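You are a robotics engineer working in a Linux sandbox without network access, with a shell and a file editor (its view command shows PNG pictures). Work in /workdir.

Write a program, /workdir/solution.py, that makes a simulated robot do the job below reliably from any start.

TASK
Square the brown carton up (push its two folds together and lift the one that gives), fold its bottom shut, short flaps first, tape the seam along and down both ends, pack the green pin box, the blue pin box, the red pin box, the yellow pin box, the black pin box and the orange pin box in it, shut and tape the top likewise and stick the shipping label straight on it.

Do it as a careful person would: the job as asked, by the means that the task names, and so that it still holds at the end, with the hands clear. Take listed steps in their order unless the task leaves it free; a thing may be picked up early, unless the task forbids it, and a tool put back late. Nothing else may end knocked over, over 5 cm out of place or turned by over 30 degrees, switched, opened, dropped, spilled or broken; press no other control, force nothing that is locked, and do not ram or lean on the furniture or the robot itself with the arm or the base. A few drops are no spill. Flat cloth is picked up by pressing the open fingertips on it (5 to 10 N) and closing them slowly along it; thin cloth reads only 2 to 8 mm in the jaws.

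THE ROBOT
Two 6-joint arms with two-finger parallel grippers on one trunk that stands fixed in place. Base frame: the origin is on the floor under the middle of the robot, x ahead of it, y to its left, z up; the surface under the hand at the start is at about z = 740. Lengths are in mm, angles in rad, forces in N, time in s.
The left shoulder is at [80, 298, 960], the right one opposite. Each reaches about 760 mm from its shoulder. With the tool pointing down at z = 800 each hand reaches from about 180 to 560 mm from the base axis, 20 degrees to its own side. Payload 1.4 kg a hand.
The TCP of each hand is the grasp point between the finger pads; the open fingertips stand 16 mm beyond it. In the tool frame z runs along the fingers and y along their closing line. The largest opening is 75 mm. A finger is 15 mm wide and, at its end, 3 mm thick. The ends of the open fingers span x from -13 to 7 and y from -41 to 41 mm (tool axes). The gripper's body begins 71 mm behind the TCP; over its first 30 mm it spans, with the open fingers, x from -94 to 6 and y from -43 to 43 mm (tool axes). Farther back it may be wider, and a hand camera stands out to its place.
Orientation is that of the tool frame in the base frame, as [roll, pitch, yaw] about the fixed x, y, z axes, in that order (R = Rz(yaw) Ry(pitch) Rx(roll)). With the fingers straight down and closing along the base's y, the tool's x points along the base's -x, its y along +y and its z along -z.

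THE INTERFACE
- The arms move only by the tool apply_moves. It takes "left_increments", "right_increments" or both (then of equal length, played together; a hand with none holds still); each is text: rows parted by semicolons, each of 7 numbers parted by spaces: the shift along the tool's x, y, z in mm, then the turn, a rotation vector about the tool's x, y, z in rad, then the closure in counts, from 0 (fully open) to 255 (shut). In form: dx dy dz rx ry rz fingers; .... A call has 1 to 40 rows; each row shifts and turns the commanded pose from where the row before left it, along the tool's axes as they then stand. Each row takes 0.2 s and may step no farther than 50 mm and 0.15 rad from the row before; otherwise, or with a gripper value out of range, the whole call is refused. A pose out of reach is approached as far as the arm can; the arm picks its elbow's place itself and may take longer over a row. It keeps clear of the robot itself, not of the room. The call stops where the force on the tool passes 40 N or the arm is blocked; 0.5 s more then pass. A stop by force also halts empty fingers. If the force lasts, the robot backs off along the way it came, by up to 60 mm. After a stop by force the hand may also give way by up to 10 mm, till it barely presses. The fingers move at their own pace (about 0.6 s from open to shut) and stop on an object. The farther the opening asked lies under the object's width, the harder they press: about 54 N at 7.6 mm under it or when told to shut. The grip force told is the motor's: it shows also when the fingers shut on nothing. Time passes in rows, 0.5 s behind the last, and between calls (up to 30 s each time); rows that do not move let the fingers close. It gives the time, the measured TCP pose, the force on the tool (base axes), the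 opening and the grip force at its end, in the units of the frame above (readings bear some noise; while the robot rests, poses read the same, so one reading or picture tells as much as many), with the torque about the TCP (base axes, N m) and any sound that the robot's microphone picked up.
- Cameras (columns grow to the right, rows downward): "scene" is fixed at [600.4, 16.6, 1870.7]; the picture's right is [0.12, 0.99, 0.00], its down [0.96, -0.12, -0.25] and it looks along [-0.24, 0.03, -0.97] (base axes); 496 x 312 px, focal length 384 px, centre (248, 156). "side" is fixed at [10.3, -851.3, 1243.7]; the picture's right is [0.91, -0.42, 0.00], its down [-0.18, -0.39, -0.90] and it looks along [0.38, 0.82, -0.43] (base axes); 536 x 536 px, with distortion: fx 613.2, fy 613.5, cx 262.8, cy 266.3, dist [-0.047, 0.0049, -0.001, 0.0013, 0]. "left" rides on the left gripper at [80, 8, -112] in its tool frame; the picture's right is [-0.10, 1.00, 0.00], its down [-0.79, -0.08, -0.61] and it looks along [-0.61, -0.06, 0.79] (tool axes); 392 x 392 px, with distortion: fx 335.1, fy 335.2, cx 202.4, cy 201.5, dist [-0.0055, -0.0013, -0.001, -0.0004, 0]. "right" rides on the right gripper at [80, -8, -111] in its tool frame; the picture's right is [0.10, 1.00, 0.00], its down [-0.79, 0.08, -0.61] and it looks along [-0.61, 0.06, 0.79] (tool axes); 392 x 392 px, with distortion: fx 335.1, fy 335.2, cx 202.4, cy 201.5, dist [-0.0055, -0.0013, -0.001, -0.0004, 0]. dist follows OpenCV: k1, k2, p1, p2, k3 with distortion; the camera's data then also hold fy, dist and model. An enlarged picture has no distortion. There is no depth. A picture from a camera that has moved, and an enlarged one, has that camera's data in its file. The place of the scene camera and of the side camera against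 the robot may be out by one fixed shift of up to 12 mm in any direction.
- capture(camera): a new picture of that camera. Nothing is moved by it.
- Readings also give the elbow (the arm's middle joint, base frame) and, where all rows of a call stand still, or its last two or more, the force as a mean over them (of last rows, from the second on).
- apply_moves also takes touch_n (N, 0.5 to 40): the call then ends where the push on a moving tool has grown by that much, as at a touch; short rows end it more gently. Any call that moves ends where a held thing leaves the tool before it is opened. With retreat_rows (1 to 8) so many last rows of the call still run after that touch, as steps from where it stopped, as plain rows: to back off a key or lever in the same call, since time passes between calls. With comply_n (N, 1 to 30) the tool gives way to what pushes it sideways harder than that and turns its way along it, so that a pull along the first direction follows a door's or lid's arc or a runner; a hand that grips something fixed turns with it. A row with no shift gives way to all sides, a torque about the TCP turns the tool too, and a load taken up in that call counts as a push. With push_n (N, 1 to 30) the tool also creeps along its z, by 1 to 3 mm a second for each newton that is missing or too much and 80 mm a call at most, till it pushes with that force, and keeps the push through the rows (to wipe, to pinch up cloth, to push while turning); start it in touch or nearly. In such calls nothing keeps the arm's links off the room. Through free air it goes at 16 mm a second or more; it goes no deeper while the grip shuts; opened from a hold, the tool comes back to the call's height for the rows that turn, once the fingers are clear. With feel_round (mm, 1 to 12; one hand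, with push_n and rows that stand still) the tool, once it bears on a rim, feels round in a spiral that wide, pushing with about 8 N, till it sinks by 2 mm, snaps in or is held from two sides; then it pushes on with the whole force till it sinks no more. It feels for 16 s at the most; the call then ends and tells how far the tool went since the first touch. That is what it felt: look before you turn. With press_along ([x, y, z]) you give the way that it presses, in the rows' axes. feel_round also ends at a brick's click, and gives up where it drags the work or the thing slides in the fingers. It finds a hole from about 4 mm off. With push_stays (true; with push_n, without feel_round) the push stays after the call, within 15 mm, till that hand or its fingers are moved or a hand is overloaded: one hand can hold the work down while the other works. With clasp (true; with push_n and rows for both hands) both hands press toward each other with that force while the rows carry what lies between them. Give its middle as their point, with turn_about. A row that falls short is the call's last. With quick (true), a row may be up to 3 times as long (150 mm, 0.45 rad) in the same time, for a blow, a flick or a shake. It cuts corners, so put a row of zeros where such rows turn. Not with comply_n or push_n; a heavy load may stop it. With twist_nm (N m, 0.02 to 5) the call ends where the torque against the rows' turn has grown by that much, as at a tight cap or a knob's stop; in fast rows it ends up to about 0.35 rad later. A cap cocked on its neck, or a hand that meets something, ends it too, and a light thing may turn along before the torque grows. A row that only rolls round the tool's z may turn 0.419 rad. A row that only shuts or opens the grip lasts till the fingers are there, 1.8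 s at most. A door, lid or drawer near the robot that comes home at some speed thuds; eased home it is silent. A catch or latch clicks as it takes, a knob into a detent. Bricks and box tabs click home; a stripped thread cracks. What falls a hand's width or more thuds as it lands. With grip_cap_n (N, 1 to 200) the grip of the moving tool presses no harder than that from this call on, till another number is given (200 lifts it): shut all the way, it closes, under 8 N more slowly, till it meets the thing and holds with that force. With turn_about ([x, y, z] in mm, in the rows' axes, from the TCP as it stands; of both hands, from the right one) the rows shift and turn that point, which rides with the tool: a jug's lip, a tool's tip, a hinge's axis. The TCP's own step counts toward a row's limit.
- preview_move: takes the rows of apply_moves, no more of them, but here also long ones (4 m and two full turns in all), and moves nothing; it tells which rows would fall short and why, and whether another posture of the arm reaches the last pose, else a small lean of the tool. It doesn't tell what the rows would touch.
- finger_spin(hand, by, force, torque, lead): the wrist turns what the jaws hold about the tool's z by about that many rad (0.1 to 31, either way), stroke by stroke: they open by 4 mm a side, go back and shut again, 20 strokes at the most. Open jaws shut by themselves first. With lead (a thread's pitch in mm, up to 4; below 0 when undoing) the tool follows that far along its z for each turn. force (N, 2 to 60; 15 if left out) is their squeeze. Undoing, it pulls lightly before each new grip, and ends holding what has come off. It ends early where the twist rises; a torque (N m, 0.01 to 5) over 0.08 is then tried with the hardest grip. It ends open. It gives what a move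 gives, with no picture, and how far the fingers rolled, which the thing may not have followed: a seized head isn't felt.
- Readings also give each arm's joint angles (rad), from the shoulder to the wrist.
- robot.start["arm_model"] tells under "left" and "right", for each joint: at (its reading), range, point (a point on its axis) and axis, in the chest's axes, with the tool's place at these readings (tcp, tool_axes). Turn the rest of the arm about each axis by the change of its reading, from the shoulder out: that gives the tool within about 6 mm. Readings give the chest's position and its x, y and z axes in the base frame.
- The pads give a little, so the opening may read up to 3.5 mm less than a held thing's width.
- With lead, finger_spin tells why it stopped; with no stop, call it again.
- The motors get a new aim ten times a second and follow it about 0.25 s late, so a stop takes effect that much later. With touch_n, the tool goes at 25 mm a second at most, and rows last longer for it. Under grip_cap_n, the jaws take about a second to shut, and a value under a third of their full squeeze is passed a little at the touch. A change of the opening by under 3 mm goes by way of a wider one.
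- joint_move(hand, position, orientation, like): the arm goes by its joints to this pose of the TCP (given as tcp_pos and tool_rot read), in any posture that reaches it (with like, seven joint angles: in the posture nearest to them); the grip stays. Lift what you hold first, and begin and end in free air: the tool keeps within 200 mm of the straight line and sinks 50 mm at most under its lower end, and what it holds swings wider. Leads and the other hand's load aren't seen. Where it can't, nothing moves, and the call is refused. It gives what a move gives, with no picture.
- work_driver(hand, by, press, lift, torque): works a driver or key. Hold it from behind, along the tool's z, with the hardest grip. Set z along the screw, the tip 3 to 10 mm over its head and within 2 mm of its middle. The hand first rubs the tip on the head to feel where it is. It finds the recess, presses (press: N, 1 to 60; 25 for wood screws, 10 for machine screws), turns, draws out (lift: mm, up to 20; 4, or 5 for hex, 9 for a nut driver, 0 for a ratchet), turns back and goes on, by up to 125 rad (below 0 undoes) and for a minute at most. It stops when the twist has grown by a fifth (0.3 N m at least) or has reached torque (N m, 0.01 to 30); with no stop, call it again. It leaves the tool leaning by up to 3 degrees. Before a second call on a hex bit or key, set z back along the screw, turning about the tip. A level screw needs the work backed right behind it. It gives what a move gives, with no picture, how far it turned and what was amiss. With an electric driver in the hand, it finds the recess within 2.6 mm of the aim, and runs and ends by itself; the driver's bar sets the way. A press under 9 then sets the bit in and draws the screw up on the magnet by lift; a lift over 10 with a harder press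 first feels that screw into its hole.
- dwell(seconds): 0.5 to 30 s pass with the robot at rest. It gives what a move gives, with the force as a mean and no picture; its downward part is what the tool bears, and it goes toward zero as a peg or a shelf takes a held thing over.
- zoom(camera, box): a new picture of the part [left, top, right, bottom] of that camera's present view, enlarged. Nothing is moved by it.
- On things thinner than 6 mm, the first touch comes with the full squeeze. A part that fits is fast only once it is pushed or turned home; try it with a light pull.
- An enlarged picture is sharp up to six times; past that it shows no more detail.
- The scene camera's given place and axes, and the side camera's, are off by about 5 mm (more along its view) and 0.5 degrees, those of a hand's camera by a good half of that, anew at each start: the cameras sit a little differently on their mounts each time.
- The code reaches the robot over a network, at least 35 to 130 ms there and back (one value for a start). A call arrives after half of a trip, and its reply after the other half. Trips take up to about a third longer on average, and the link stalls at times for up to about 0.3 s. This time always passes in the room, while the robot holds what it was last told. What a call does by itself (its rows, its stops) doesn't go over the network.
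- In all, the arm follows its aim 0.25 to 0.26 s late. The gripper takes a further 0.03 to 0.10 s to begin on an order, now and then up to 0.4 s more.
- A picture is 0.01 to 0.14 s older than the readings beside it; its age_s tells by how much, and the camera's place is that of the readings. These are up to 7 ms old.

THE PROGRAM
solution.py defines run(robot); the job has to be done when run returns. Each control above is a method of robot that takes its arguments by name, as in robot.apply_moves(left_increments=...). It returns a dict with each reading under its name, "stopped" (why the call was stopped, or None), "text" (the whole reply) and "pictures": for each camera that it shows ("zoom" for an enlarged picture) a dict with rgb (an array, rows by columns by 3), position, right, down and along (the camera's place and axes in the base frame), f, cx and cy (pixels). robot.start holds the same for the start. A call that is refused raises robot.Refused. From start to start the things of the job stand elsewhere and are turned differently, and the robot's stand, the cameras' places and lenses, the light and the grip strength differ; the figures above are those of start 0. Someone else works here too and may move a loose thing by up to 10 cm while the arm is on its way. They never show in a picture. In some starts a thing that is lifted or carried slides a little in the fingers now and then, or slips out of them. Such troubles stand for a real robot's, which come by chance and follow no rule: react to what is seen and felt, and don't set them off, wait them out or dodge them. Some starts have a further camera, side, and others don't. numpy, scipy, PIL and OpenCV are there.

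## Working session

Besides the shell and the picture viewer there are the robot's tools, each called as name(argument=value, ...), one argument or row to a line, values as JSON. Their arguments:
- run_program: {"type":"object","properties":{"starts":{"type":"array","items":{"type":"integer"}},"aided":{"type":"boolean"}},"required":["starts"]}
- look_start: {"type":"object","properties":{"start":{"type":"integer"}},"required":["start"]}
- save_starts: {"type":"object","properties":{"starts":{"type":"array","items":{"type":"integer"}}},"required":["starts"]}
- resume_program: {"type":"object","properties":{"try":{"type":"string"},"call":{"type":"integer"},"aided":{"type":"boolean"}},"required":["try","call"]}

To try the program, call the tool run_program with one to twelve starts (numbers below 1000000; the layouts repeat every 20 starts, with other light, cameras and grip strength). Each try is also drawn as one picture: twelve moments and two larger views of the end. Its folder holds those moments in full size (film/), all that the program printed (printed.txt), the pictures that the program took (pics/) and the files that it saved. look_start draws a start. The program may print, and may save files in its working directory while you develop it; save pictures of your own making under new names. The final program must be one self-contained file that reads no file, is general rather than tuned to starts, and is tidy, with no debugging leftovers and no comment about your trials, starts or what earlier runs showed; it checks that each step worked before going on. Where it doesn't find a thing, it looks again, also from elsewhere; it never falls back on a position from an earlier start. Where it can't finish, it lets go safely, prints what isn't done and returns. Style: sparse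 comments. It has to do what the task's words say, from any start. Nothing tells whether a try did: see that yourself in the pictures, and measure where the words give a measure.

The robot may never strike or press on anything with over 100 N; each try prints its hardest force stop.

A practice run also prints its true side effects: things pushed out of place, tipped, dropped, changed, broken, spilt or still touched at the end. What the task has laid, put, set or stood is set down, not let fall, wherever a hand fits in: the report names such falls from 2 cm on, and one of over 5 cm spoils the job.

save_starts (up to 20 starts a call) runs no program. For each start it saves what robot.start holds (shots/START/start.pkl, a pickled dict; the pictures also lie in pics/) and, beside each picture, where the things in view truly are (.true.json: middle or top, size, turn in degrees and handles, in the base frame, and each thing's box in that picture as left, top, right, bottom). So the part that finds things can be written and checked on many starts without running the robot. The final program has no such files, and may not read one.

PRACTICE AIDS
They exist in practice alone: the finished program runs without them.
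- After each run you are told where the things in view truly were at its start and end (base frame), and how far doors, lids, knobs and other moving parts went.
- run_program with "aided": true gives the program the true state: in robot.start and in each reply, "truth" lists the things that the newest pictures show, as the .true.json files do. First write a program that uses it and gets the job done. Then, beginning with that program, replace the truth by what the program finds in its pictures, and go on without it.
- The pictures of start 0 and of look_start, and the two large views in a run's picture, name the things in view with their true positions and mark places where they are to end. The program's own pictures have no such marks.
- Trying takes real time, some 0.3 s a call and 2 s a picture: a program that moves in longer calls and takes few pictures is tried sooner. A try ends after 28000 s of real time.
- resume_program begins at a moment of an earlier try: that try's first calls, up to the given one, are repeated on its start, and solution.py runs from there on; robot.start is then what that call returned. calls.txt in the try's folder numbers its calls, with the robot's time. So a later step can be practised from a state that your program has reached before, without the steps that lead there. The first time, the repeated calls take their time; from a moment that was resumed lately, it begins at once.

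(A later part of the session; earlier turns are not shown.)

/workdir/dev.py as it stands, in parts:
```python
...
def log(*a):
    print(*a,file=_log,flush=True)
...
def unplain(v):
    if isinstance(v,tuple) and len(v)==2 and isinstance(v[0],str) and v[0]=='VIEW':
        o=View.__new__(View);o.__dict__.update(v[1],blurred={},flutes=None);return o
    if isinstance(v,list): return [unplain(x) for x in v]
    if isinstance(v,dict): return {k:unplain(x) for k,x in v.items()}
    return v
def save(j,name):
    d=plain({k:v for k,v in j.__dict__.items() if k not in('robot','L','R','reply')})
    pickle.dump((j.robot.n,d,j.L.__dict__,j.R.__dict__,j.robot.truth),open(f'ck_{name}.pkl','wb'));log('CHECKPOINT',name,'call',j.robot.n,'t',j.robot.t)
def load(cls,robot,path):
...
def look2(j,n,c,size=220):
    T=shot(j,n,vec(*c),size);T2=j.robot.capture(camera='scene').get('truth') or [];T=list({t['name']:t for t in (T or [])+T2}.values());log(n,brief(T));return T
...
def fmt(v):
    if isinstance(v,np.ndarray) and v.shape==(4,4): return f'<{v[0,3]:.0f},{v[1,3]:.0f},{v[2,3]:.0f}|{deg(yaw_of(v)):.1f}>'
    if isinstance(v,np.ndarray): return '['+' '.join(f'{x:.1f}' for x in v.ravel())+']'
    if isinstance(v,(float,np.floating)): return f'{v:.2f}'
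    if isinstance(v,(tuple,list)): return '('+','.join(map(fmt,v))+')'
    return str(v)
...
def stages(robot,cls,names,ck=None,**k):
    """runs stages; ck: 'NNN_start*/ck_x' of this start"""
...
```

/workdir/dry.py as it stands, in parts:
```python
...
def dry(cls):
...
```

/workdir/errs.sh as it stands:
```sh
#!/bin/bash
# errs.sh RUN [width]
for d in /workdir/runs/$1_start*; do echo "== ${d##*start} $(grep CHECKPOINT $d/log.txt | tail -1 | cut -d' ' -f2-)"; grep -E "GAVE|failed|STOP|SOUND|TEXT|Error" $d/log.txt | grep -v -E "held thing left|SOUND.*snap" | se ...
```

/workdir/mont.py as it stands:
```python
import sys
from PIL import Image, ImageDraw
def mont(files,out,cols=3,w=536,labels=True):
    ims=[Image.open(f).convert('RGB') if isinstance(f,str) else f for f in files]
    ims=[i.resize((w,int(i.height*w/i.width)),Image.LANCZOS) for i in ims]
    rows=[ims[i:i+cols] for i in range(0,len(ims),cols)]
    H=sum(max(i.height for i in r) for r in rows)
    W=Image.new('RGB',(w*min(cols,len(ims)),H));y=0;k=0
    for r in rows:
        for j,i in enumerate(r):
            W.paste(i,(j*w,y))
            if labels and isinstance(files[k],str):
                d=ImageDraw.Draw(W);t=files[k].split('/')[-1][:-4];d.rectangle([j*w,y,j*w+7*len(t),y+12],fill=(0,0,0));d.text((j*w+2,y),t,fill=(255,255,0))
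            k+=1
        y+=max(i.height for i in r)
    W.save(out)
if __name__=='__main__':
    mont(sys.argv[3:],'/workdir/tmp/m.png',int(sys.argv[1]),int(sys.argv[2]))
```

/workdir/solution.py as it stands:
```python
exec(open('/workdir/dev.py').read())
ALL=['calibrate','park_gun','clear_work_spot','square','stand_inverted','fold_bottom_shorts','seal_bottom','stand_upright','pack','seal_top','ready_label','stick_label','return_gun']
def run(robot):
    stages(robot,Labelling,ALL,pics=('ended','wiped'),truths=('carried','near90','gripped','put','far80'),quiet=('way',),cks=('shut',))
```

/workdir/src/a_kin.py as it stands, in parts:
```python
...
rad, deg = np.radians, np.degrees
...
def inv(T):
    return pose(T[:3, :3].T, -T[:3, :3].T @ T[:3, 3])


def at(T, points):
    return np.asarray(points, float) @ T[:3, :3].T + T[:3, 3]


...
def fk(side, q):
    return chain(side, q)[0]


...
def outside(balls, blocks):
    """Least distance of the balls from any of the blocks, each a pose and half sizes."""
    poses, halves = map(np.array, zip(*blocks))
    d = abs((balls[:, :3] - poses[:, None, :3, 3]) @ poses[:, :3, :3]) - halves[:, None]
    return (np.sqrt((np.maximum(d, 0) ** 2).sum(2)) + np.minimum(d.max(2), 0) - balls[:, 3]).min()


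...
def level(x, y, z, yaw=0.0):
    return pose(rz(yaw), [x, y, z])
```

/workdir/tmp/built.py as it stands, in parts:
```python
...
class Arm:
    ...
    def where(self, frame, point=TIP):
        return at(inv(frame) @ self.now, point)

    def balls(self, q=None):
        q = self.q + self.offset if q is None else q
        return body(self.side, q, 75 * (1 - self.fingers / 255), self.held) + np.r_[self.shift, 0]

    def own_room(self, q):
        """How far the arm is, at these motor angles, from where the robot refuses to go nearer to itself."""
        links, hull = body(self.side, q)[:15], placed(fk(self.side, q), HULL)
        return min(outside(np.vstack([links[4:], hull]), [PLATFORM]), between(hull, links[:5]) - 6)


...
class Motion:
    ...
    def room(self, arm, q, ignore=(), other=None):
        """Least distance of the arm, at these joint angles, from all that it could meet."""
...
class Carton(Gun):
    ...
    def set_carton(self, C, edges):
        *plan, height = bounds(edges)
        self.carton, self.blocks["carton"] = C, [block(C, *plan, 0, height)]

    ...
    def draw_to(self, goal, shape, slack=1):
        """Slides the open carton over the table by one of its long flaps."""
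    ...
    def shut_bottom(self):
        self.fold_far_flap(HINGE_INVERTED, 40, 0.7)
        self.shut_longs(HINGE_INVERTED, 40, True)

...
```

```bash
cd /workdir; ./errs.sh 063 170 | head -60; echo; sed -n '/CHECKPOINT stand_upright/,$p' runs/063_start72/log.txt | cut -c1-260 | head -24; echo;  sed -n '/CHECKPOINT fold_bottom_shorts/,$p' runs/063_start89/log.txt | grep -v " roll " | cut -c1-220 | head -50
```

```text
== 62 return_gun call 705 t 1191.5
== 66 return_gun call 693 t 1097.6
== 68 return_gun call 718 t 1174.3
550s #322 failed the green pin box is not where it was
   SOUND 472 ['heard: thud']
== 70 return_gun call 704 t 1092.3
   SOUND 419 ['heard: thud']
== 72 stand_upright call 333 t 562.5
131s #82 failed the flat carton did not open
619s #375 failed the green pin box is not where it was
638s #395 failed the green pin box is not where it was
657s #414 failed the green pin box is not where it was
   STOP 431 stopped in row 4 (left hand): the force on the tool changed by as much [1.1, 0.1, 0.1] [0.1, -0.5, -0.3]
678s #433 failed the hand met something over the green pin box
700s #456 failed the green pin box is not where it was
720s #477 failed the green pin box is not where it was
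739s #496 failed the green pin box is not where it was
GAVE UP in pack the green pin box is not where it was
739s #498 failed end
== 73 return_gun call 722 t 1187.1
   STOP 182 stopped in row 4 (right hand): the force on the tool changed by as muc [0.2, -0.4, 3.5] [-0.2, 0.8, 2.8]
311s #184 failed the hand met something over the tape gun
   STOP 522 stopped in row 4 (right hand): the force on the tool changed by as muc [0.3, 0.3, 4.9] [1.6, 0.7, 2.7]
857s #524 failed the hand met something over the tape gun
914s #556 failed the tape gun slipped from the fingers
== 76 return_gun call 711 t 1121.7
   STOP 74 stopped in row 18 (right hand): the arm was blocked; the commanded pos [-0.7, 0.6, -0.1] [-0.8, -0.6, 0.2]
119s #76 failed stopped in row 18 (right hand): the arm was blocked; the commanded pose is now the measure
1019s #642 failed the label stayed on its feeder
== 77 return_gun call 704 t 1081.2
== 78 return_gun call 744 t 1163.2
== 80 return_gun call 679 t 1084.2
== 89 fold_bottom_shorts call 209 t 333.2
153s #100 failed the flat carton did not open
   STOP 129 stopped in row 2 (left hand): the force on the tool passed its limit a [0.0, 1.1, -0.5] [0.6, 0.1, 0.1]
204s #131 failed stopped in row 2 (left hand): the force on the tool passed its limit at 40 N (the readings
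390s #241 failed the near flap does not lie flat
445s #271 failed the far flap did not go down
502s #302 failed the far flap did not go down
559s #331 failed the far flap did not go down
613s #360 failed the far flap did not go down
667s #389 failed the far flap did not go down
722s #420 failed the far flap did not go down
GAVE UP in seal_bottom the far flap did not go down
722s #422 failed end
== 95 return_gun call 699 t 1141.4

CHECKPOINT stand_upright call 333 t 562.5
562s #334 locate 0 (0.48) 0.00 <325,-37,740|0.6> from <325,-37,740|0.9> C[410, -29, 790] yaw-89 tilt90
562s #334 clasp (81.50,0,35) 1.00 
572s #338 drawing 2.60 
583s #345 locate 0 (0.51) 0.00 <336,-45,740|38.3> from <330,-45,740|38.1> C[401, 13, 790] yaw-52 tilt90
583s #346 clasp restage green 1.00 1.00 <298,519,770|-137.5> 
588s #349 boxseen 0.68 <-1,-0,0|0.5> 
594s #354 gripped green 43.60 C[401, 13, 790] yaw-52 tilt90 leftW=88
616s #370 locate 0 (0.52) 0.00 <336,-45,740|38.3> from <336,-45,740|38.3> C[401, 13, 790] yaw-52 tilt90
619s #373 boxseen 0.32 <12,-8,0|0.5> 
619s #375 failed the green pin box is not where it was C[401, 13, 790] yaw-52 tilt90 box[300, 524, 785]t0 box[303, 536, 755]t0 box[368, 302, 755]t0 box[379, 430, 755]t0 box[482, 370, 755]t0 box[530, 520, 755]t0
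633s #388 boxseen 0.43 <14,10,0|0.2> 
635s #390 locate 0 (0.52) 0.00 <336,-45,740|38.3> from <336,-45,740|38.3> C[401, 13, 790] yaw-52 tilt90
638s #393 boxseen 0.32 <-4,-6,0|-5.6> 
638s #395 failed the green pin box is not where it was C[401, 13, 790] yaw-52 tilt90 box[300, 524, 785]t0 box[303, 536, 755]t0 box[368, 302, 755]t0 box[379, 430, 755]t0 box[482, 370, 755]t0 box[530, 520, 755]t0
652s #407 boxseen 0.49 <7,9,0|0.4> 
654s #409 locate 0 (0.52) 0.00 <336,-45,740|38.3> from <336,-45,740|38.3> C[401, 13, 790] yaw-52 tilt90
657s #412 boxseen 0.37 <11,-8,0|0.1> 
657s #414 failed the green pin box is not where it was C[401, 13, 790] yaw-52 tilt90 box[300, 524, 785]t0 box[303, 536, 755]t0 box[368, 302, 755]t0 box[379, 430, 755]t0 box[482, 370, 755]t0 box[530, 520, 755]t0
670s #426 tumbled green 0.42 <297,527,784|41.1> [299.7 516.4 770.0] box[300, 524, 785]t0y42 box[303, 536, 755]t0y-102
670s #426 clasp restage green 1.00 0.90 <263,520,784|-52.8> 
   STOP 431 stopped in row 4 (left hand): the force on the tool changed by as much [1.1, 0.1, 0.1] [0.1, -0.5, -0.3]
678s #433 failed the hand met something over the green pin box C[401, 13, 790] yaw-52 tilt90 box[301, 523, 785]t0 box[303, 536, 755]t0 box[368, 302, 755]t0 box[379, 430, 755]t0 box[482, 370, 755]t0 box[530, 520, 755]t0
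693s #447 boxseen 0.41 <13,9,0|0.5> 

CHECKPOINT fold_bottom_shorts call 209 t 333.2
333s #210 locate 0 (0.38) 0.00 <326,-36,740|0.2> from <326,-36,740|0.4> C[240, -37, 869] yaw-88 tilt90 gun[490, -436, 769] yaw74 tilt0 rbf=97
333s #210 clasp (81.50,0,50) 0.90 
344s #214 drawing 2.80 
355s #221 locate 0 (0.36) 0.00 <335,-150,740|27.8> from <339,-159,740|29.4> C[259, -190, 869] yaw-62 tilt90 gun[490, -436, 769] yaw74 tilt0 rbf=97 rightW=88
364s #225 pinch 2.30 
367s #226 far55 
367s #226 clasp (47,0.70,90) 0.71 
376s #231 far80 [8.7 50.2 179.3] C[225, -132, 868] yaw-55 tilt90 backW=92 lbf=97 leftW=88 rbf=97 rightW=88
378s #232 far90 [23.5 50.8 180.1] 
390s #239 near90 [15.7 49.1 180.5] [-56.2 -75.9 121.5] C[214, -126, 869] yaw-62 tilt90 lbf=97 rbf=97
390s #241 failed the near flap does not lie flat C[214, -126, 869] yaw-62 tilt90 lbf=97 rbf=97 box[315, 465, 755]t0 box[385, 287, 755]t0 box[436, 457, 755]t0 box[298, 385, 755]t0 box[250, 300, 755]t0 box[521, 387, 755]t0
402s #248 locate 0 (0.31) 0.00 <242,-107,740|27.8> from <335,-150,740|27.8> C[214, -123, 869] yaw-62 tilt90 gun[490, -436, 769] yaw74 tilt0 rbf=97
402s #248 clasp (60,0,0) 0.90 
402s #248 clasp (60,35,0) 1.00 
402s #248 clasp (60,0,0) 1.00 
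402s #248 clasp (60,35,0) 1.00 
415s #254 clasped [-0.6 110.7 5.0] [5.6 -116.6 4.3] 
420s #259 carried [-7.2 113.6 2.9] [3.1 -113.1 2.3] C[311, -178, 869] yaw-57 tilt90 ftf=-7 lbf=97 leftW=88 rbf=97 rightW=88
428s #263 locate 0 (0.34) 0.00 <340,-156,740|31.7> from <339,-159,740|29.4> C[309, -177, 869] yaw-58 tilt90 ftf=-7 gun[490, -436, 769] yaw74 tilt0 rbf=97 rightW=88
434s #264 clasp (55,0.70,-45) 0.82 
445s #269 far80 [19.8 67.9 150.5] C[306, -172, 869] yaw-59 tilt90 backW=92 bbf=54 ftf=-7 lbf=126 leftW=88
445s #271 failed the far flap did not go down C[306, -172, 869] yaw-59 tilt90 backW=92 bbf=54 ftf=-7 lbf=126 leftW=88 box[315, 465, 755]t0 box[385, 287, 755]t0 box[436, 457, 755]t0 box[298, 385, 755]t0 box[250, 300, 755]
458s #278 locate 0 (0.01) 0.00 <377,-43,740|36.6> from <340,-156,740|31.7> C[318, -67, 869] yaw-86 tilt90 gun[490, -436, 769] yaw74 tilt0 rbf=97 rightW=88
458s #279 locate 0 (0.01,0.26) 0.00 <364,-65,740|4.0> from <340,-156,740|31.7> C[318, -67, 869] yaw-86 tilt90 gun[490, -436, 769] yaw74 tilt0 rbf=97 rightW=88
458s #279 clasp (60,35,0) 1.00 
458s #279 clasp (60,35,0) 1.00 
458s #279 clasp (60,35,0) 1.00 
458s #279 clasp (60,35,0) 1.00 
473s #285 clasped [2.1 112.8 3.2] [1.7 -114.2 0.4] 
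478s #290 carried [8.0 111.2 6.5] [3.9 -113.5 -0.1] C[307, -180, 869] yaw-61 tilt90 ftf=-5 lbf=97 rbf=97
486s #294 locate 0 (0.35) 0.00 <341,-159,740|29.9> from <339,-159,740|29.4> C[305, -182, 869] yaw-60 tilt90 ftf=-4 gun[490, -436, 769] yaw74 tilt0 rbf=97
492s #295 clasp (47,0.70,90) 0.79 
502s #300 far80 [18.5 68.0 150.1] C[301, -175, 869] yaw-60 tilt90 backW=92 bbf=54 ftf=-5 lbf=125 leftW=88
502s #302 failed the far flap did not go down C[301, -175, 869] yaw-60 tilt90 backW=92 bbf=54 ftf=-5 lbf=125 leftW=88 box[315, 465, 755]t0 box[385, 287, 755]t0 box[436, 457, 755]t0 box[298, 385, 755]t0 box[250, 300, 755]
516s #309 locate 0 (0.03) 0.00 <389,-220,740|19.4> from <341,-159,740|29.9> C[320, -81, 869] yaw-83 tilt90 gun[490, -436, 769] yaw74 tilt0 rbf=96 rightW=88
516s #310 locate 0 (0.03,0.33) 0.00 <401,-73,740|6.5> from <341,-159,740|29.9> C[320, -81, 869] yaw-83 tilt90 gun[490, -436, 769] yaw74 tilt0 rbf=96 rightW=88
516s #310 clasp (60,35,0) 1.00 
516s #310 clasp (60,35,0) 1.00 
516s #310 clasp (60,35,0) 1.00 
516s #310 clasp (60,35,0) 1.00 
528s #314 clasped [0.8 112.1 4.8] [1.9 -113.9 -1.5] 
533s #319 carried [9.4 110.5 6.8] [2.9 -114.7 -1.3] C[275, -197, 869] yaw-62 tilt90 bbf=48 lbf=97 rbf=96
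542s #323 locate 0 (0.34) 0.00 <310,-175,740|28.5> from <339,-159,740|29.4> C[274, -196, 869] yaw-61 tilt90 bbf=48 ftf=-4 gun[490, -436, 769] yaw74 tilt0 rbf=96
548s #324 clasp (55,0.70,-45) 0.52 
559s #329 far80 [19.4 68.0 150.1] C[274, -193, 869] yaw-61 tilt90 backW=92 bbf=53 ftf=-5 lbf=127 leftW=88
559s #331 failed the far flap did not go down C[274, -193, 869] yaw-61 tilt90 backW=92 bbf=53 ftf=-5 lbf=127 leftW=88 box[315, 465, 755]t0 box[385, 287, 755]t0 box[436, 457, 755]t0 box[298, 385, 755]t0 box[250, 300, 755]
572s #338 locate 0 (0.02) 0.00 <265,-312,740|20.6> from <310,-175,740|28.5> C[303, -91, 869] yaw-86 tilt90 gun[490, -436, 769] yaw74 tilt0 rbf=96 rightW=88
572s #339 locate 0 (0.02,0.30) 0.00 <385,-87,740|3.2> from <310,-175,740|28.5> C[303, -91, 869] yaw-86 tilt90 gun[490, -436, 769] yaw74 tilt0 rbf=96 rightW=88
572s #339 clasp (60,35,0) 1.00 
```

```bash
cd /workdir; for k in 72 89; do echo == $k; sed -n '1,/CHECKPOINT square/p' runs/063_start$k/log.txt | cut -c1-200 | head -$([ $k = 72 ] && echo 1 || echo 60) | grep -v "past\|above\| gun "; done; for k in 76 77; do echo == $k; grep -B4 -A1 "failed" runs/063_start$k/log.txt | grep -v " roll " | cut -c1-200; done; python3 - <<'E'
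exec(open('/workdir/dev.py').read())
j=load(Labelling,None,'063_start72/ck_calibrate');print({k:fmt(v) for k,v in j.boxes.items()})
j=load(Labelling,None,'063_start72/ck_stand_upright');print({k:fmt(v) for k,v in j.boxes.items()})
E
rm -f tmp/m.png; python3 mont.py 3 500 runs/063_start72/s0[56]_failed*.png $(ls runs/063_start89/s*failed*.png | head -4)
```

```text
== 72
CHECKPOINT calibrate call 32 t 43.3
== 89
CHECKPOINT calibrate call 32 t 42.2
CHECKPOINT park_gun call 73 t 107.1
CHECKPOINT clear_work_spot call 73 t 107.1
111s #75 flat 0.30 <299,134,740|0.1> C[302, 130, 742] yaw-90 tilt0 gun[490, -436, 769] yaw74 tilt0
131s #85 flat 0.31 <326,65,740|0.1> C[330, 61, 742] yaw-90 tilt0 gun[490, -436, 769] yaw74 tilt0
143s #92 met [17.3 110.0 -0.7] [15.5 -273.4 1.8] [1.5 5.1 3.2] [-0.6 -2.4 1.0] 
146s #95 squeezed -3.68 4.32 [16.6 109.5 -0.9] [15.6 -271.2 1.4] [0.4 16.1 1.2] [-0.5 -16.6 1.2] 
150s #96 lifted 1.98 [17.6 108.1 -0.9] [26.5 -266.0 57.1] [0.4 26.0 1.3] [-0.3 -29.1 4.1] 
153s #100 failed the flat carton did not open C[329, 63, 742] yaw-90 tilt0 backW=178 box[315, 465, 755]t0 box[385, 287, 755]t0 box[436, 457, 755]t0 box[298, 385, 755]t0 box[250, 300, 755]t0 box[521, 3
165s #107 flat 0.32 <326,67,740|-0.1> C[329, 63, 742] yaw-90 tilt0 gun[490, -436, 769] yaw74 tilt0
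176s #113 met [22.9 110.9 -0.2] [11.2 -272.8 3.0] [0.5 4.1 2.0] [-1.5 -1.4 0.0] 
180s #116 squeezed -3.58 4.44 [22.7 109.7 -0.3] [10.8 -271.0 2.6] [-0.7 14.8 1.0] [0.1 -15.9 1.9] 
184s #117 lifted 8.55 [22.0 109.5 -0.9] [15.7 -257.6 60.9] [-1.2 25.7 -0.8] [-2.1 -26.7 7.7] 
193s #123 upright [22.5 111.1 -0.5] [16.4 -89.0 143.0] 
   STOP 129 stopped in row 2 (left hand): the force on the tool passed its limit a [0.0, 1.1, -0.5] [0.6, 0.1, 0.1]
204s #131 failed stopped in row 2 (left hand): the force on the tool passed its limit at 40 N (the readings C[330, 63, 742] yaw-90 tilt0 backW=151 leftW=29 rightW=29 box[315, 465, 755]t0 box[385, 287,
216s #139 locate 4 (0.17,0.19,0.13,0.18,0.29,0.20,0.19) 0.00 <327,51,740|-0.9> from <326,67,740|-0.1> C[330, 52, 742] yaw-91 tilt0 gun[490, -436, 769] yaw74 tilt0
236s #151 top [15.8 106.5 -0.4] [13.5 -130.2 164.4] [-1.0 -2.5 8.2] 
256s #160 locate 0 (0.27) 0.00 <330,82,740|-0.6> from <327,63,740|-0.9> C[333, 73, 742] yaw-90 tilt0 gun[490, -436, 769] yaw74 tilt0 leftW=82
256s #161 locate 0 (0.27,0.24) 0.00 <330,82,740|-0.6> from <327,63,740|-0.9> C[333, 73, 742] yaw-90 tilt0 gun[490, -436, 769] yaw74 tilt0 leftW=82
CHECKPOINT square call 161 t 255.6
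== 76
98s #63 flat 0.32 <427,62,740|-10.1> C[429, 54, 742] yaw-100 tilt0 gun[325, -452, 769] yaw55 tilt0
110s #70 met [25.1 114.8 1.6] [14.0 -267.3 0.4] [1.4 3.4 0.6] [-0.1 -1.4 1.2] 
114s #73 squeezed -1.91 2.66 [26.6 107.9 1.6] [15.5 -271.3 1.5] [1.7 16.8 1.1] [-1.9 -15.9 0.4] 
   STOP 74 stopped in row 18 (right hand): the arm was blocked; the commanded pos [-0.7, 0.6, -0.1] [-0.8, -0.6, 0.2]
119s #76 failed stopped in row 18 (right hand): the arm was blocked; the commanded pose is now the measure C[435, 61, 742] yaw-100 tilt0 backW=177 box[323, 270, 755]t0 box[353, 371, 755]t0 box[494, 28
133s #85 flat 0.32 <434,65,740|-11.3> C[436, 57, 742] yaw-101 tilt0 gun[325, -452, 769] yaw55 tilt0
--
999s #627 locate 0 (0.33) 0.00 <362,-45,740|3.8> from <360,-40,740|0.0> C[447, -40, 790] yaw-86 tilt90 gun[328, -451, 769] yaw54 tilt0
999s #628 clasp 45 0 0.70 
1008s #635 at end [1.0 -42.5 -3.3] [0.8 -0.4 -1.6] 
1010s #637 pinched [-0.1 -36.2 16.4] [-2.2 0.6 1.4] 0.00 
1019s #642 failed the label stayed on its feeder C[447, -40, 790] yaw-86 tilt90 backW=92 rightW=88 box[402, -109, 762]t0 box[397, -23, 761]t4 box[339, -116, 762]t0 box[334, -27, 761]t5 box[397, -56, 7
1028s #648 locate 0 (0.29) 0.00 <362,-44,740|3.5> from <362,-45,740|3.8> C[447, -40, 790] yaw-86 tilt90 gun[328, -451, 769] yaw54 tilt0
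== 77
{'red': '<366,296,770|-171.7>', 'orange': '<529,514,770|-52.0>', 'yellow': '<377,425,770|79.9>', 'black': '<480,365,770|-17.2>', 'green': '<258,343,770|-42.3>'}
{'red': '<366,296,770|-171.7>', 'orange': '<529,514,770|-52.0>', 'yellow': '<377,425,770|79.9>', 'black': '<480,365,770|-17.2>', 'green': '<258,343,770|-42.3>'}Traceback (most recent call last):
  File "/workdir/mont.py", line 18, in <module>
    mont(sys.argv[3:],'/workdir/tmp/m.png',int(sys.argv[1]),int(sys.argv[2]))
    ~~~~^^^^^^^^^^^^^^^^^^^^^^^^^^^^^^^^^^^^^^^^^^^^^^^^^^^^^^^^^^^^^^^^^^^^^
  File "/workdir/mont.py", line 4, in mont
    ims=[Image.open(f).convert('RGB') if isinstance(f,str) else f for f in files]
         ~~~~~~~~~~^^^
    fp = builtins.open(filename, "rb")
FileNotFoundError: [Errno 2] No such file or directory: 'runs/063_start72/s0[56]_failed*.png'
```

View /workdir/tmp/m.png

```text
The path /workdir/tmp/m.png does not exist. Please provide a valid path.
```

```bash
cd /workdir; for f in runs/06[0-3]_start*/log.txt runs/05[6-9]_start*/log.txt; do echo -n "$(echo $f | cut -c6-16) "; grep -m1 -A2 " far55" $f | tail -2 | cut -d' ' -f3-11 | tr '\n' ' '; grep -m1 -B2 " far55" $f | head -1 | grep -o "C\[.*yaw-[0-9]* t" | cut -c1-26; done | cut -c1-150; sed -n 222,232p runs/063_start89/calls.txt | cut -c1-200; ls runs/063_start89/film
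```

```text
060_start0/ 060_start1/ 060_start3/ 060_start8/ 062_start44 clasp (47,0.70,90) 0.79  far80 [7.4 40.0 184.5] C[259, -194, 869] yaw-61 tilt90 C[261, -19
062_start53 clasp (55,0.70,45) 0.91  far80 [7.0 42.0 183.1] C[309, -151, 869] yaw-49 tilt90 C[315, -154, 869] yaw-51 t
062_start55 clasp (47,0.70,90) 0.79  far80 [-2.0 39.0 181.1] C[281, -173, 869] yaw-59 tilt90 C[281, -180, 869] yaw-57 t
062_start56 clasp (55,0.70,45) 0.91  far80 [-2.0 41.8 183.9] C[310, -161, 869] yaw-49 tilt90 C[313, -160, 869] yaw-51 t
062_start59 clasp (55,0.70,45) 0.91  far80 [6.0 37.9 185.7] C[311, -158, 869] yaw-50 tilt90 C[315, -160, 869] yaw-51 t
062_start60 clasp (55,0.70,45) 0.91  far80 [1.2 43.7 181.6] C[309, -151, 869] yaw-49 tilt90 C[313, -156, 869] yaw-51 t
062_start61 clasp (55,0.70,45) 0.91  far80 [1.6 40.0 182.5] C[316, -154, 869] yaw-51 tilt90 C[318, -160, 869] yaw-51 t
062_start62 clasp (47,0.70,90) 0.79  far80 [7.4 40.9 181.2] C[266, -186, 869] yaw-60 tilt90 C[271, -191, 869] yaw-59 t
062_start63 clasp (55,0.70,45) 0.91  far80 [-1.8 39.1 184.7] C[315, -154, 869] yaw-50 tilt90 C[316, -158, 869] yaw-51 t
062_start65 clasp (55,0.70,45) 0.91  far80 [2.9 37.8 186.1] C[320, -168, 869] yaw-48 tilt90 C[323, -166, 869] yaw-51 t
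062_start67 clasp (55,0.70,45) 0.91  far80 [8.4 44.3 182.4] C[308, -156, 869] yaw-48 tilt90 C[313, -161, 869] yaw-51 t
062_start73 clasp (55,0.70,45) 0.91  far80 [3.4 40.0 185.3] C[316, -154, 869] yaw-49 tilt90 C[318, -158, 869] yaw-51 t
063_start62 clasp (47,0.70,90) 0.79  far80 [2.7 41.6 181.7] C[268, -187, 869] yaw-58 tilt90 C[273, -191, 869] yaw-59 t
063_start66 clasp (47,0.70,90) 0.79  far80 [7.0 42.3 183.3] C[272, -178, 869] yaw-59 tilt90 C[274, -185, 869] yaw-58 t
063_start68 clasp (55,0.70,45) 0.91  far80 [6.8 43.8 181.7] C[309, -158, 869] yaw-49 tilt90 C[314, -162, 869] yaw-51 t
063_start70 clasp (47,0.70,90) 0.79  far80 [6.8 42.0 181.6] C[277, -177, 869] yaw-57 tilt90 C[279, -180, 869] yaw-58 t
063_start72 clasp (55,0.70,45) 0.91  far80 [11.2 43.6 183.0] C[309, -153, 869] yaw-50 tilt90 C[312, -153, 869] yaw-51 t
063_start73 clasp (55,0.70,45) 0.91  far80 [5.5 40.0 183.8] C[312, -159, 869] yaw-51 tilt90 C[317, -162, 869] yaw-51 t
063_start76 clasp (55,0.70,45) 0.91  far80 [6.9 44.4 181.9] C[307, -160, 869] yaw-48 tilt90 C[313, -163, 869] yaw-50 t
063_start77 clasp (55,0.70,45) 0.91  far80 [-0.3 40.7 182.0] C[362, -129, 869] yaw-43 tilt90 C[365, -132, 869] yaw-44 t
063_start78 clasp (55,0.70,45) 0.91  far80 [7.3 43.6 181.6] C[315, -155, 869] yaw-49 tilt90 C[323, -156, 869] yaw-51 t
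063_start80 clasp (55,0.70,45) 0.91  far80 [6.1 40.6 179.5] C[308, -149, 869] yaw-50 tilt90 C[311, -154, 869] yaw-51 t
063_start89 clasp (47,0.70,90) 0.71  far80 [8.7 50.2 179.3] C[225, -132, 868] yaw-55 tilt90 C[259, -190, 869] yaw-62 t
063_start95 clasp (47,0.70,90) 0.79  far80 [4.0 36.8 181.9] C[280, -173, 869] yaw-58 tilt90 C[284, -178, 869] yaw-57 t
056_start0/ 056_start15 056_start16 056_start17 056_start4/ 056_start9/ 057_start0/ 057_start1/ 057_start10 057_start15 057_start17 057_start2/ 057_st
058_start21 clasp (55,0.70,45) 0.84  far80 [7.6 39.7 183.3] C[311, -155, 869] yaw-49 tilt90 C[316, -157, 869] yaw-51 t
058_start22 clasp (40,0.70,90) 0.76  far80 [7.7 39.7 184.8] C[266, -179, 869] yaw-63 tilt90 C[269, -183, 869] yaw-62 t
058_start23 clasp (55,0.70,45) 0.91  far80 [8.2 43.7 183.1] C[321, -157, 869] yaw-48 tilt90 C[321, -161, 869] yaw-51 t
058_start24 clasp (40,0.70,90) 0.75  far80 [9.1 38.0 184.5] C[261, -193, 869] yaw-65 tilt90 C[262, -196, 869] yaw-64 t
058_start25 clasp (55,0.70,45) 0.89  far80 [7.8 42.5 184.8] C[314, -157, 869] yaw-50 tilt90 C[319, -160, 869] yaw-52 t
058_start26 clasp (47,0.70,90) 0.79  far80 [6.8 40.6 182.4] C[270, -177, 869] yaw-61 tilt90 C[276, -181, 869] yaw-60 t
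058_start27 clasp (55,0.70,90) 0.82  far80 [7.1 40.6 182.3] C[309, -153, 869] yaw-52 tilt90 C[315, -157, 869] yaw-51 t
058_start28 clasp (55,0.70,45) 0.91  far80 [1.3 40.0 180.8] C[314, -153, 869] yaw-50 tilt90 C[315, -162, 869] yaw-51 t
058_start29 clasp (40,0.70,90) 0.76  far80 [5.8 41.6 180.8] C[260, -184, 869] yaw-64 tilt90 C[262, -191, 869] yaw-64 t
058_start30 clasp (47,0.70,90) 0.79  far80 [6.2 45.1 180.9] C[269, -176, 869] yaw-59 tilt90 C[274, -180, 869] yaw-60 t
058_start31 clasp (55,0.70,45) 0.84  far80 [8.3 42.8 181.4] C[303, -158, 869] yaw-47 tilt90 C[309, -159, 869] yaw-51 t
059_start40 clasp (55,0.70,45) 0.91  far80 [6.5 43.9 181.1] C[300, -154, 869] yaw-49 tilt90 C[306, -157, 869] yaw-52 t
059_start42 clasp (47,0.70,90) 0.79  far80 [2.4 39.5 181.2] C[272, -187, 869] yaw-58 tilt90 C[275, -189, 869] yaw-58 t
059_start44 clasp (47,0.70,90) 0.79  far80 [7.7 41.6 184.5] C[261, -200, 869] yaw-60 tilt90 C[265, -200, 869] yaw-61 t
059_start46 clasp (47,0.70,90) 0.79  far80 [7.5 36.4 181.8] C[276, -189, 869] yaw-58 tilt90 C[283, -190, 869] yaw-57 t
059_start49 059_start50 clasp (47,0.70,90) 0.79  far80 [10.5 39.7 181.5] C[274, -179, 869] yaw-60 tilt90 C[277, -182, 869] yaw-58 t
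059_start51 clasp (55,0.70,45) 0.85  far80 [6.8 39.1 183.6] C[306, -154, 869] yaw-51 tilt90 C[313, -157, 869] yaw-52 t
059_start53 clasp (55,0.70,90) 0.82  far80 [6.4 37.7 183.2] C[318, -159, 869] yaw-50 tilt90 C[323, -158, 869] yaw-50 t
059_start54 clasp (55,0.70,45) 0.85  far80 [8.2 42.3 185.5] C[289, -170, 869] yaw-52 tilt90 C[295, -168, 869] yaw-55 t
059_start55 059_start56 059_start59 clasp (55,0.70,90) 0.82  far80 [5.7 39.3 184.3] C[312, -159, 869] yaw-52 tilt90 C[319, -159, 869] yaw-51 t
222 360.7 s apply_moves
223 361.7 s apply_moves
224 362.8 s apply_moves
225 363.8 s apply_moves
226 367.1 s apply_moves
227 371.0 s apply_moves
228 372.5 s apply_moves
229 374.5 s apply_moves
230 376.4 s apply_moves
231 376.5 s capture
232 378.5 s apply_moves
00_0s.png
01_60s.png
02_98s.png
03_165s.png
04_256s.png
05_347s.png
06_445s.png
07_503s.png
08_559s.png
09_642s.png
10_698s.png
11_723s.png
```

```bash
cd /workdir; sed -n 100,168p src/a_kin.py; cat > tmp/e2.py <<'E'
exec(open('dry.py').read())
for run,C in (('063_start89',level(335,-150,740,rad(27.8))),('063_start62',level(343,-153,740,rad(31)))):
    j=load(dry(Labelling),None,run+'/ck_fold_bottom_shorts');j.show=('clasp',);j.least={};j.rows=0;j.out=[]
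    for a in(j.L,j.R): a.lost=False
    j.set_carton(C,CREASED)
    o=j.route
    def route(arm,goal,ignore=()):
        qs=o(arm,goal,ignore)
        if arm is j.R:
            print(np.round(qs,2).tolist())
            for a,b in zip(qs,qs[1:]):
                for q in np.linspace(a,b,2+int(abs(b-a).max()/.15))[1:]:
                    B=arm.balls(q);d=[outside(x[None],j.blocks['carton']) for x in B]
                    print('  ',at(inv(C),arm.fk(q)[:3,3]),fmt(j.room(arm,q)),fmt(min(d)),np.argmin(d),at(inv(C),B[np.argmin(d),:3]),fmt(arm.own_room(q)))
        return qs
    j.route=route
    j.shut_bottom();print(j.out)
E
python3 tmp/e2.py
```

```text
    base = vec(60, -300 * side, 960)
    A = rz(side * q[0])
    shoulder = base + 20 * A[:, 0]
    elbow = shoulder + A @ ry(q[1]) @ vec(0, 0, 264)
    pitch = elbow + A @ ry(q[1] + q[2] - math.pi / 2) @ vec(245, 0, 60)
    B = A @ ry(q[1] + q[2] + q[3] - math.pi)
    wrist = pitch - 74 * B[:, 2]
    R = B @ rx(-side * (q[4] - math.pi / 2)) @ rz(-side * q[5]) @ DOWN
    points = np.array([base, shoulder, elbow, pitch, wrist, wrist])
    ways = np.array([side * Z, A[:, 1], A[:, 1], A[:, 1], -side * B[:, 0], side * R[:, 2]])
    return pose(R, wrist + R @ WRIST_TO_TCP), points, ways


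def fk(side, q):
    return chain(side, q)[0]


def ik(side, T):
    """Joint angles (elbow up) and their least margin to a limit in rad; below 0 out of reach."""
    R = T[:3, :3]
    w = T[:3, 3] - R @ WRIST_TO_TCP - vec(60, -300 * side, 960)
    az = math.atan2(w[1], w[0])
    M = rz(-az) @ R @ DOWN
    phi = math.atan2(M[0, 2], M[2, 2])
    lean = -math.asin(max(-1.0, min(1.0, M[1, 2])))
    roll = math.atan2(M[1, 0], M[1, 1])
    r = math.hypot(w[0], w[1]) - 20 + 74 * math.sin(phi)
    h = w[2] + 74 * math.cos(phi)
    upper, fore = 264.0, math.hypot(245, 60)
    c = (r * r + h * h - upper ** 2 - fore ** 2) / (2 * upper * fore)
    bend = math.acos(max(-1.0, min(1.0, c)))
    q2 = math.atan2(r, h) - math.atan2(fore * math.sin(bend), upper + fore * math.cos(bend))
    q3 = bend + math.atan2(60, 245)
    q = vec(side * az, q2, q3, wrap(phi + math.pi - q2 - q3), math.pi / 2 - side * lean, -side * roll)
    margin = min((q - Q_LOW).min(), (Q_HIGH - q).min(), bend - 0.25 if c < 1 else -0.25 - (c - 1))
    return q, margin


def tip(point, z, x, back=16.0):
    """Tool pose with the fingertips at a point."""
    R = axes(z, x)
    return pose(R, np.asarray(point, float) - back * R[:, 2])


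HAND = np.array([[-68, 0, -90, 44], [-20, 0, -90, 44], [-44, 0, -135, 40], [-32, 0, -52, 26], [-12, 0, -20, 14],
                 [40, 0, -110, 10], [87, 0, -120, 20]], float)
# The hand as the robot itself keeps it clear of its body.
HULL = np.array([[-52, 0, -72, 43], [-25, 0, -84, 40], [-43, 0, -139, 31], [-89, 0, -113, 11], [81, 0, -121, 19]]
                + [[x, s * y, z, r] for s in (-1, 1)
                   for x, y, z, r in ((-1, 35, 9, 10), (-18, 26, -32, 32), (-80, 47, -62, 19), (-8, 43, -56, 23))], float)
LINKS = np.vstack([np.linspace(*np.eye(6)[[a, a + 1]], n) for a, n in ((0, 7), (2, 5))] + [[0, 0, 0, 0.4, 0.6, 0], np.eye(6)[4:]])


def body(side, q, opening=0.0, load=None):
    """The arm as balls (x, y, z, radius), the hand and its load last."""
    T, points, ways = chain(side, q)
    knee = points[2] + rz(side * q[0]) @ ry(q[1] + q[2] - math.pi / 2) @ vec(60, 0, 60)
    motor = points[4] - 58 * side * ways[4]
    links = LINKS @ np.c_[[points[1], points[2], knee, points[3], points[4], motor], [40, 40, 36, 38, 40, 34]]
    fingers = [[x, s * (opening / 2 + y), z, r] for s in (-1, 1)
               for x, y, z, r in ((-2, 2, 10, 6), (-10, 4, -25, 12), (-80, 10, -62, 19))]
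    hand = np.vstack([HAND, fingers] + ([] if load is None else [load]))
    return np.vstack([links, placed(T, hand)])


def between(balls, others):
    return (np.linalg.norm(balls[:, None, :3] - others[:, :3], axis=2) - balls[:, 3:] - others[:, 3]).min()


[[-0.9, -0.45, 1.85, 1.1, 1.57, -0.0], [-0.42, -0.36, 2.77, 0.63, 0.67, 0.95]]
   [-227.3 -233.7  305.3] 70.76 187.54 0 [-309.5  -25.5  224. ] 77.48
   [-189.8 -210.1  271.1] 62.39 139.26 25 [-184.  -215.1  264. ] 70.97
   [-158.7 -178.1  241.7] 55.40 92.83 25 [-152.  -181.8  234.7] 66.63
   [-135.3 -139.8  217.8] 48.93 48.93 25 [-127.9 -142.1  210.8] 63.64
   [-120.4  -97.8  199.4] 24.58 24.58 25 [-112.6  -98.7  192.6] 62.05
   [-114.2  -54.4  186.5] 18.18 18.18 25 [-106.2  -53.9  180. ] 59.99
   [-116.6  -11.9  178.8] 13.25 20.46 25 [-108.5  -10.   172.6] 32.10
['clasp((47,0.7,90),(0.71))']
[[-0.9, -0.45, 1.85, 1.1, 1.57, -0.0], [-0.46, -0.23, 2.67, 0.71, 0.66, 0.8]]
   [-242.  -215.4  301.7] 75.74 188.24 25 [-237.7 -221.6  294.6] 77.75
   [-204.7 -195.5  267. ] 67.34 140.93 25 [-199.2 -200.5  259.7] 70.27
   [-172.7 -166.9  237.5] 60.91 96.69 25 [-166.3 -170.6  230.1] 65.86
   [-147.4 -131.9  213.8] 55.23 56.36 25 [-140.3 -134.2  206.6] 61.93
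   [-129.5  -92.8  196.2] 33.88 33.88 25 [-121.9  -93.7  189.2] 59.25
   [-119.3  -52.1  184.7] 22.27 23.35 25 [-111.4  -51.6  178. ] 56.88
   [-116.6  -11.9  178.8] 13.03 20.46 25 [-108.5  -10.   172.6] 45.11
['clasp((47,0.7,90),(0.78))']
```

```bash
cd /workdir; cat > solution.py <<'E'
exec(open('/workdir/dev.py').read())
def probe(j):
    o=j.play
    def play(plans,**k):
        if j.R in plans and len(plans)==1 and 226<=j.robot.n<228 and 0: pass
        r=o(plans,**k)
        if j.robot.n>=226:
            log(j.robot.n,j.L.where(j.carton),j.R.where(j.carton),j.reply['text'][:150].replace('\n','|'));look2(j,'p',at(j.carton,150*Z),300)
        return r
    j.play=play
    j.bent=False
    j.draw_to(j.work_spot,CREASED)
    j.shut_bottom()
def run(robot):
    stages(robot,Labelling,[probe],'063_start89/ck_fold_bottom_shorts',quiet=('way',))
E
```

```text
(no output)
```

resume_program(
  try="063_start89",
  call=209,
  aided=true,
)

```text
start 89: the program ran to its end; ended at 392 s after 52 calls; force stops 1, the hardest at 40 N; side effects: pk carton back bottom is still touched; pk carton front bottom is still touched; picture: runs/064_start89/film.png
truly, at the start (base frame, mm): brown carton middle [302.0, 130.0, 742.0], turned -90.0 degrees; pin box middle [315.0, 465.0, 755.0], turned -4.0 degrees; brown carton inside top [260.0, 130.0, 823.0], turned -90.0 degrees; pin box middle [385.0, 287.0, 755.0], turned 0.0 degrees; pin box middle [436.0, 457.0, 755.0], turned 110.0 degrees; pin box middle [298.0, 385.0, 755.0], turned 14.0 degrees; pin box middle [250.0, 300.0, 755.0], turned -20.0 degrees; pin box middle [521.0, 387.0, 755.0], turned -75.0 degrees; shipping label middle [246.0, -429.0, 815.0], turned -80.0 degrees; brown carton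 back wall middle [301.0, -30.0, 751.0], turned to 178.0 degrees (shut 90.0, open 0.0); brown carton back bottom flap middle [212.0, -29.0, 751.0], turned to 0.0 degrees (shut 90.0, open 0.0); brown carton right wall middle [301.0, -60.0, 745.0], turned to 2.0 degrees (shut 90.0, open 0.0); brown carton right bottom flap middle [216.0, -59.0, 745.0], turned to -0.0 degrees (shut 90.0, open 0.0); brown carton back top flap middle [390.0, -30.0, 751.0], turned to 0.0 degrees (shut 90.0, open 0.0); brown carton front bottom flap middle [213.0, 131.0, 742.0], turned to 0.0 degrees (shut 90.0, open 0.0); brown carton left wall middle [302.0, 160.0, 748.0], turned to 2.0 degrees (shut 90.0, open 0.0)
truly, at the end (base frame, mm): brown carton middle [261.0, -188.0, 869.0], turned -61.0 degrees; pin box middle [315.0, 465.0, 755.0], turned -4.0 degrees; brown carton inside top [333.0, -149.0, 911.0], turned -61.0 degrees; pin box middle [385.0, 287.0, 755.0], turned 0.0 degrees; pin box middle [436.0, 457.0, 755.0], turned 110.0 degrees; pin box middle [298.0, 385.0, 755.0], turned 14.0 degrees; pin box middle [250.0, 300.0, 755.0], turned -20.0 degrees; pin box middle [521.0, 387.0, 755.0], turned -75.0 degrees; shipping label middle [246.0, -429.0, 815.0], turned -80.0 degrees; brown carton left bottom flap middle [299.0, -90.0, 908.0], turned to 97.5 degrees (shut 90.0, open 0.0); brown carton back bottom flap middle [372.0, -135.0, 917.0], turned to 90.2 degrees (shut 90.0, open 0.0); brown carton front bottom flap middle [297.0, -169.0, 917.0], turned to 90.5 degrees (shut 90.0, open 0.0); brown carton left wall middle [281.0, -54.0, 869.0], turned to 87.6 degrees (shut 90.0, open 0.0); brown carton back wall middle [408.0, -115.0, 869.0], turned to 92.4 degrees (shut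 90.0, open 0.0); brown carton right bottom flap middle [370.0, -214.0, 908.0], turned to 96.9 degrees (shut 90.0, open 0.0); brown carton right wall middle [388.0, -250.0, 869.0], turned to 87.6 degrees (shut 90.0, open 0.0)
truly, parts that move: brown carton back wall turns from 90 (shut) to 0 (open) degrees: 178 at the start, 45 to 178 on the way, 92.4 at the end; brown carton back bottom flap turns from 90 (shut) to 0 (open) degrees: 0 at the start, -18.7 to 90.5 on the way, 90.2 at the end; brown carton right wall turns from 90 (shut) to 0 (open) degrees: 2 at the start, 2 to 135 on the way, 87.6 at the end; brown carton right bottom flap turns from 90 (shut) to 0 (open) degrees: -0 at the start, -0 to 171.3 on the way, 96.9 at the end; brown carton back top flap turns from 90 (shut) to 0 (open) degrees: 0 at the start, 0 to 0.6 on the way, 0.6 at the end; brown carton front bottom flap turns from 90 (shut) to 0 (open) degrees: 0 at the start, -8.9 to 90.5 on the way, 90.5 at the end; brown carton left wall turns from 90 (shut) to 0 (open) degrees: 2 at the start, 2 to 100.5 on the way, 87.6 at the end; brown carton left bottom flap turns from 90 (shut) to 0 (open) degrees: 0 at the start, 0 to 172 on the way, 97.5 at the end
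```

```bash
cd /workdir; cut -c1-200 runs/064_start89/log.txt | head -24
```

```text
333s #210 locate 0 (0.38) 0.00 <326,-36,740|0.4> from <326,-36,740|0.4> C[240, -37, 869] yaw-88 tilt90 gun[490, -436, 769] yaw74 tilt0 rbf=97
333s #210 clasp (81.50,0,50) 0.90 
342s #214 drawing 2.60 
354s #221 locate 0 (0.34) 0.00 <336,-150,740|27.6> from <339,-159,740|29.4> C[260, -190, 869] yaw-62 tilt90 bbf=-3 gun[490, -436, 769] yaw74 tilt0 rbf=97 rightW=88
362s #225 pinch 2.60 
226 [ 19.1  30.8 220. ] [-268.4 -257.1  329.3] t: 365.8|left_tcp_pos: [304.7, -126.6, 981.1]|left_tool_rot: [2.061, 0.461, 1.468]|left_force: [-1.0, 1.1, 9.1]|left_mean force: [-0.99, 0.92, 9.96]|l
p C[247, -196, 869] yaw-66 tilt86 backW=92 bbf=51 fbf=-4 lbf=98 leftW=88 rbf=97 rightW=88
366s #228 far55 
366s #228 clasp (47,0.70,90) 0.71 
229 [ 20.9  32.  212.8] [-104.8   -8.5  168.4] t: 369.8|left_tcp_pos: [305.5, -124.8, 974.8]|left_tool_rot: [2.051, 0.451, 1.47]|left_force: [-0.4, 1.8, 6.9]|left_moment: [-0.09, 0.58, -0.22]|left_
p C[248, -195, 869] yaw-65 tilt88 backW=92 bbf=54 fbf=-8 lbf=97 leftW=88 rbf=97
232 [ 26.5  33.3 213.7] [-92.    0.4 160.1] t: 371.7|left_tcp_pos: [312.0, -119.7, 974.8]|left_tool_rot: [2.044, 0.445, 1.489]|left_force: [2.1, 1.7, 4.9]|left_mean force: [1.98, 1.78, 5.4]|left
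p C[259, -190, 869] yaw-64 tilt88 backW=92 bbf=54 fbf=-9 ftf=-4 lbf=97 leftW=88 rbf=97
235 [ 12.7  37.9 185.4] [-90.6  -1.  159.3] t: 373.9|left_tcp_pos: [303.9, -126.6, 954.1]|left_tool_rot: [2.566, 0.621, 1.716]|left_force: [4.1, 0.2, 5.6]|left_moment: [0.04, -0.2, 0.06]|left_fi
p C[259, -190, 869] yaw-61 tilt90 backW=92 bbf=73 lbf=97 leftW=88 rbf=97
238 [  1.9  38.6 181.2] [-89.3  -2.3 159.5] t: 376.1|left_tcp_pos: [303.9, -126.1, 952.5]|left_tool_rot: [-3.122, 0.719, 2.049]|left_force: [-1.1, 1.9, 8.0]|left_moment: [0.16, -0.28, 0.0]|left_
p C[260, -189, 869] yaw-61 tilt90 backW=92 lbf=98 leftW=88 rbf=97
376s #240 far80 [1.9 38.6 181.2] 
241 [ 25.3  40.7 181.1] [-89.2  -2.3 159.6] t: 378.4|left_tcp_pos: [329.1, -109.0, 948.8]|left_tool_rot: [-2.854, 0.688, 2.192]|left_force: [-0.4, 0.0, 14.7]|left_mean force: [-1.19, 1.1, 14.04]
p C[260, -189, 869] yaw-61 tilt90 backW=92 lbf=98 leftW=88 rbf=97
378s #243 far90 [25.3 40.7 181.1] 
244 [ 25.   40.7 181.2] [-98.4 -50.5 240. ] t: 380.0|left_tcp_pos: [329.1, -109.0, 948.8]|left_tool_rot: [-2.852, 0.688, 2.192]|left_force: [-1.8, 0.2, 14.8]|left_moment: [-0.01, 0.01, 0.04]|lef
p C[260, -189, 869] yaw-61 tilt90 backW=92 lbf=98 leftW=88 rbf=97
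247 [ 29.5  39.9 179.1] [-58.6 -58.9 236.9] t: 382.8|left_tcp_pos: [332.0, -107.4, 945.6]|left_tool_rot: [-2.866, 0.679, 2.197]|left_force: [2.9, 2.0, 20.0]|left_mean force: [2.31, 2.53, 19.41]|
```

```bash
cd /workdir; cat > tmp/e2.py <<'E'
exec(open('dev.py').read())
ims=[]
for n in (248,263,294):
    v,e,C,g,T=pickle.load(open(f'runs/063_start89/v_{n}.pkl','rb'));v=unplain(v)
    print([(t['name'][13:],t['now']) for t in T if 'now' in t and 'bottom' in t['name']])
    Image.fromarray(v.rgb).save(f'tmp/a{n}.png')
E
python3 tmp/e2.py; ls runs/063_start89/*.png | tr '\n' ' '; rm -f tmp/m.png; python3 mont.py 3 480 tmp/a263.png runs/063_start89/film/06_445s.png runs/063_start89/film/07_503s.png $(ls runs/063_start89/s*failed_*.png | head -3)
```

```text
[('front bottom flap', -1.3), ('right bottom flap', 97.1)]
[('front bottom flap', -1.3), ('right bottom flap', 97.1)]
[('front bottom flap', -1.3), ('right bottom flap', 96.7)]
runs/063_start89/film.png runs/063_start89/s01_failed_side.png runs/063_start89/s02_failed.png runs/063_start89/s03_failed_side.png runs/063_start89/s04_failed.png runs/063_start89/s05_locate.png runs/063_start89/s06_locate.png runs/063_start89/s07_failed_side.png runs/063_start89/s08_failed.png runs/063_start89/s09_failed_side.png runs/063_start89/s10_failed.png runs/063_start89/s11_locate.png runs/063_start89/s12_locate.png runs/063_start89/s13_failed_side.png runs/063_start89/s14_failed.png runs/063_start89/s15_locate.png runs/063_start89/s16_failed_side.png runs/063_start89/s17_failed.png runs/063_start89/s18_locate.png runs/063_start89/s19_failed_side.png runs/063_start89/s20_failed.png runs/063_start89/s21_locate.png runs/063_start89/s22_locate.png runs/063_start89/s23_failed_side.png runs/063_start89/s24_failed.png runs/063_start89/s25_locate.png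 runs/063_start89/s26_failed_side.png runs/063_start89/s27_failed.png runs/063_start89/s28_failed_side.png runs/063_start89/s29_failed.png 
```

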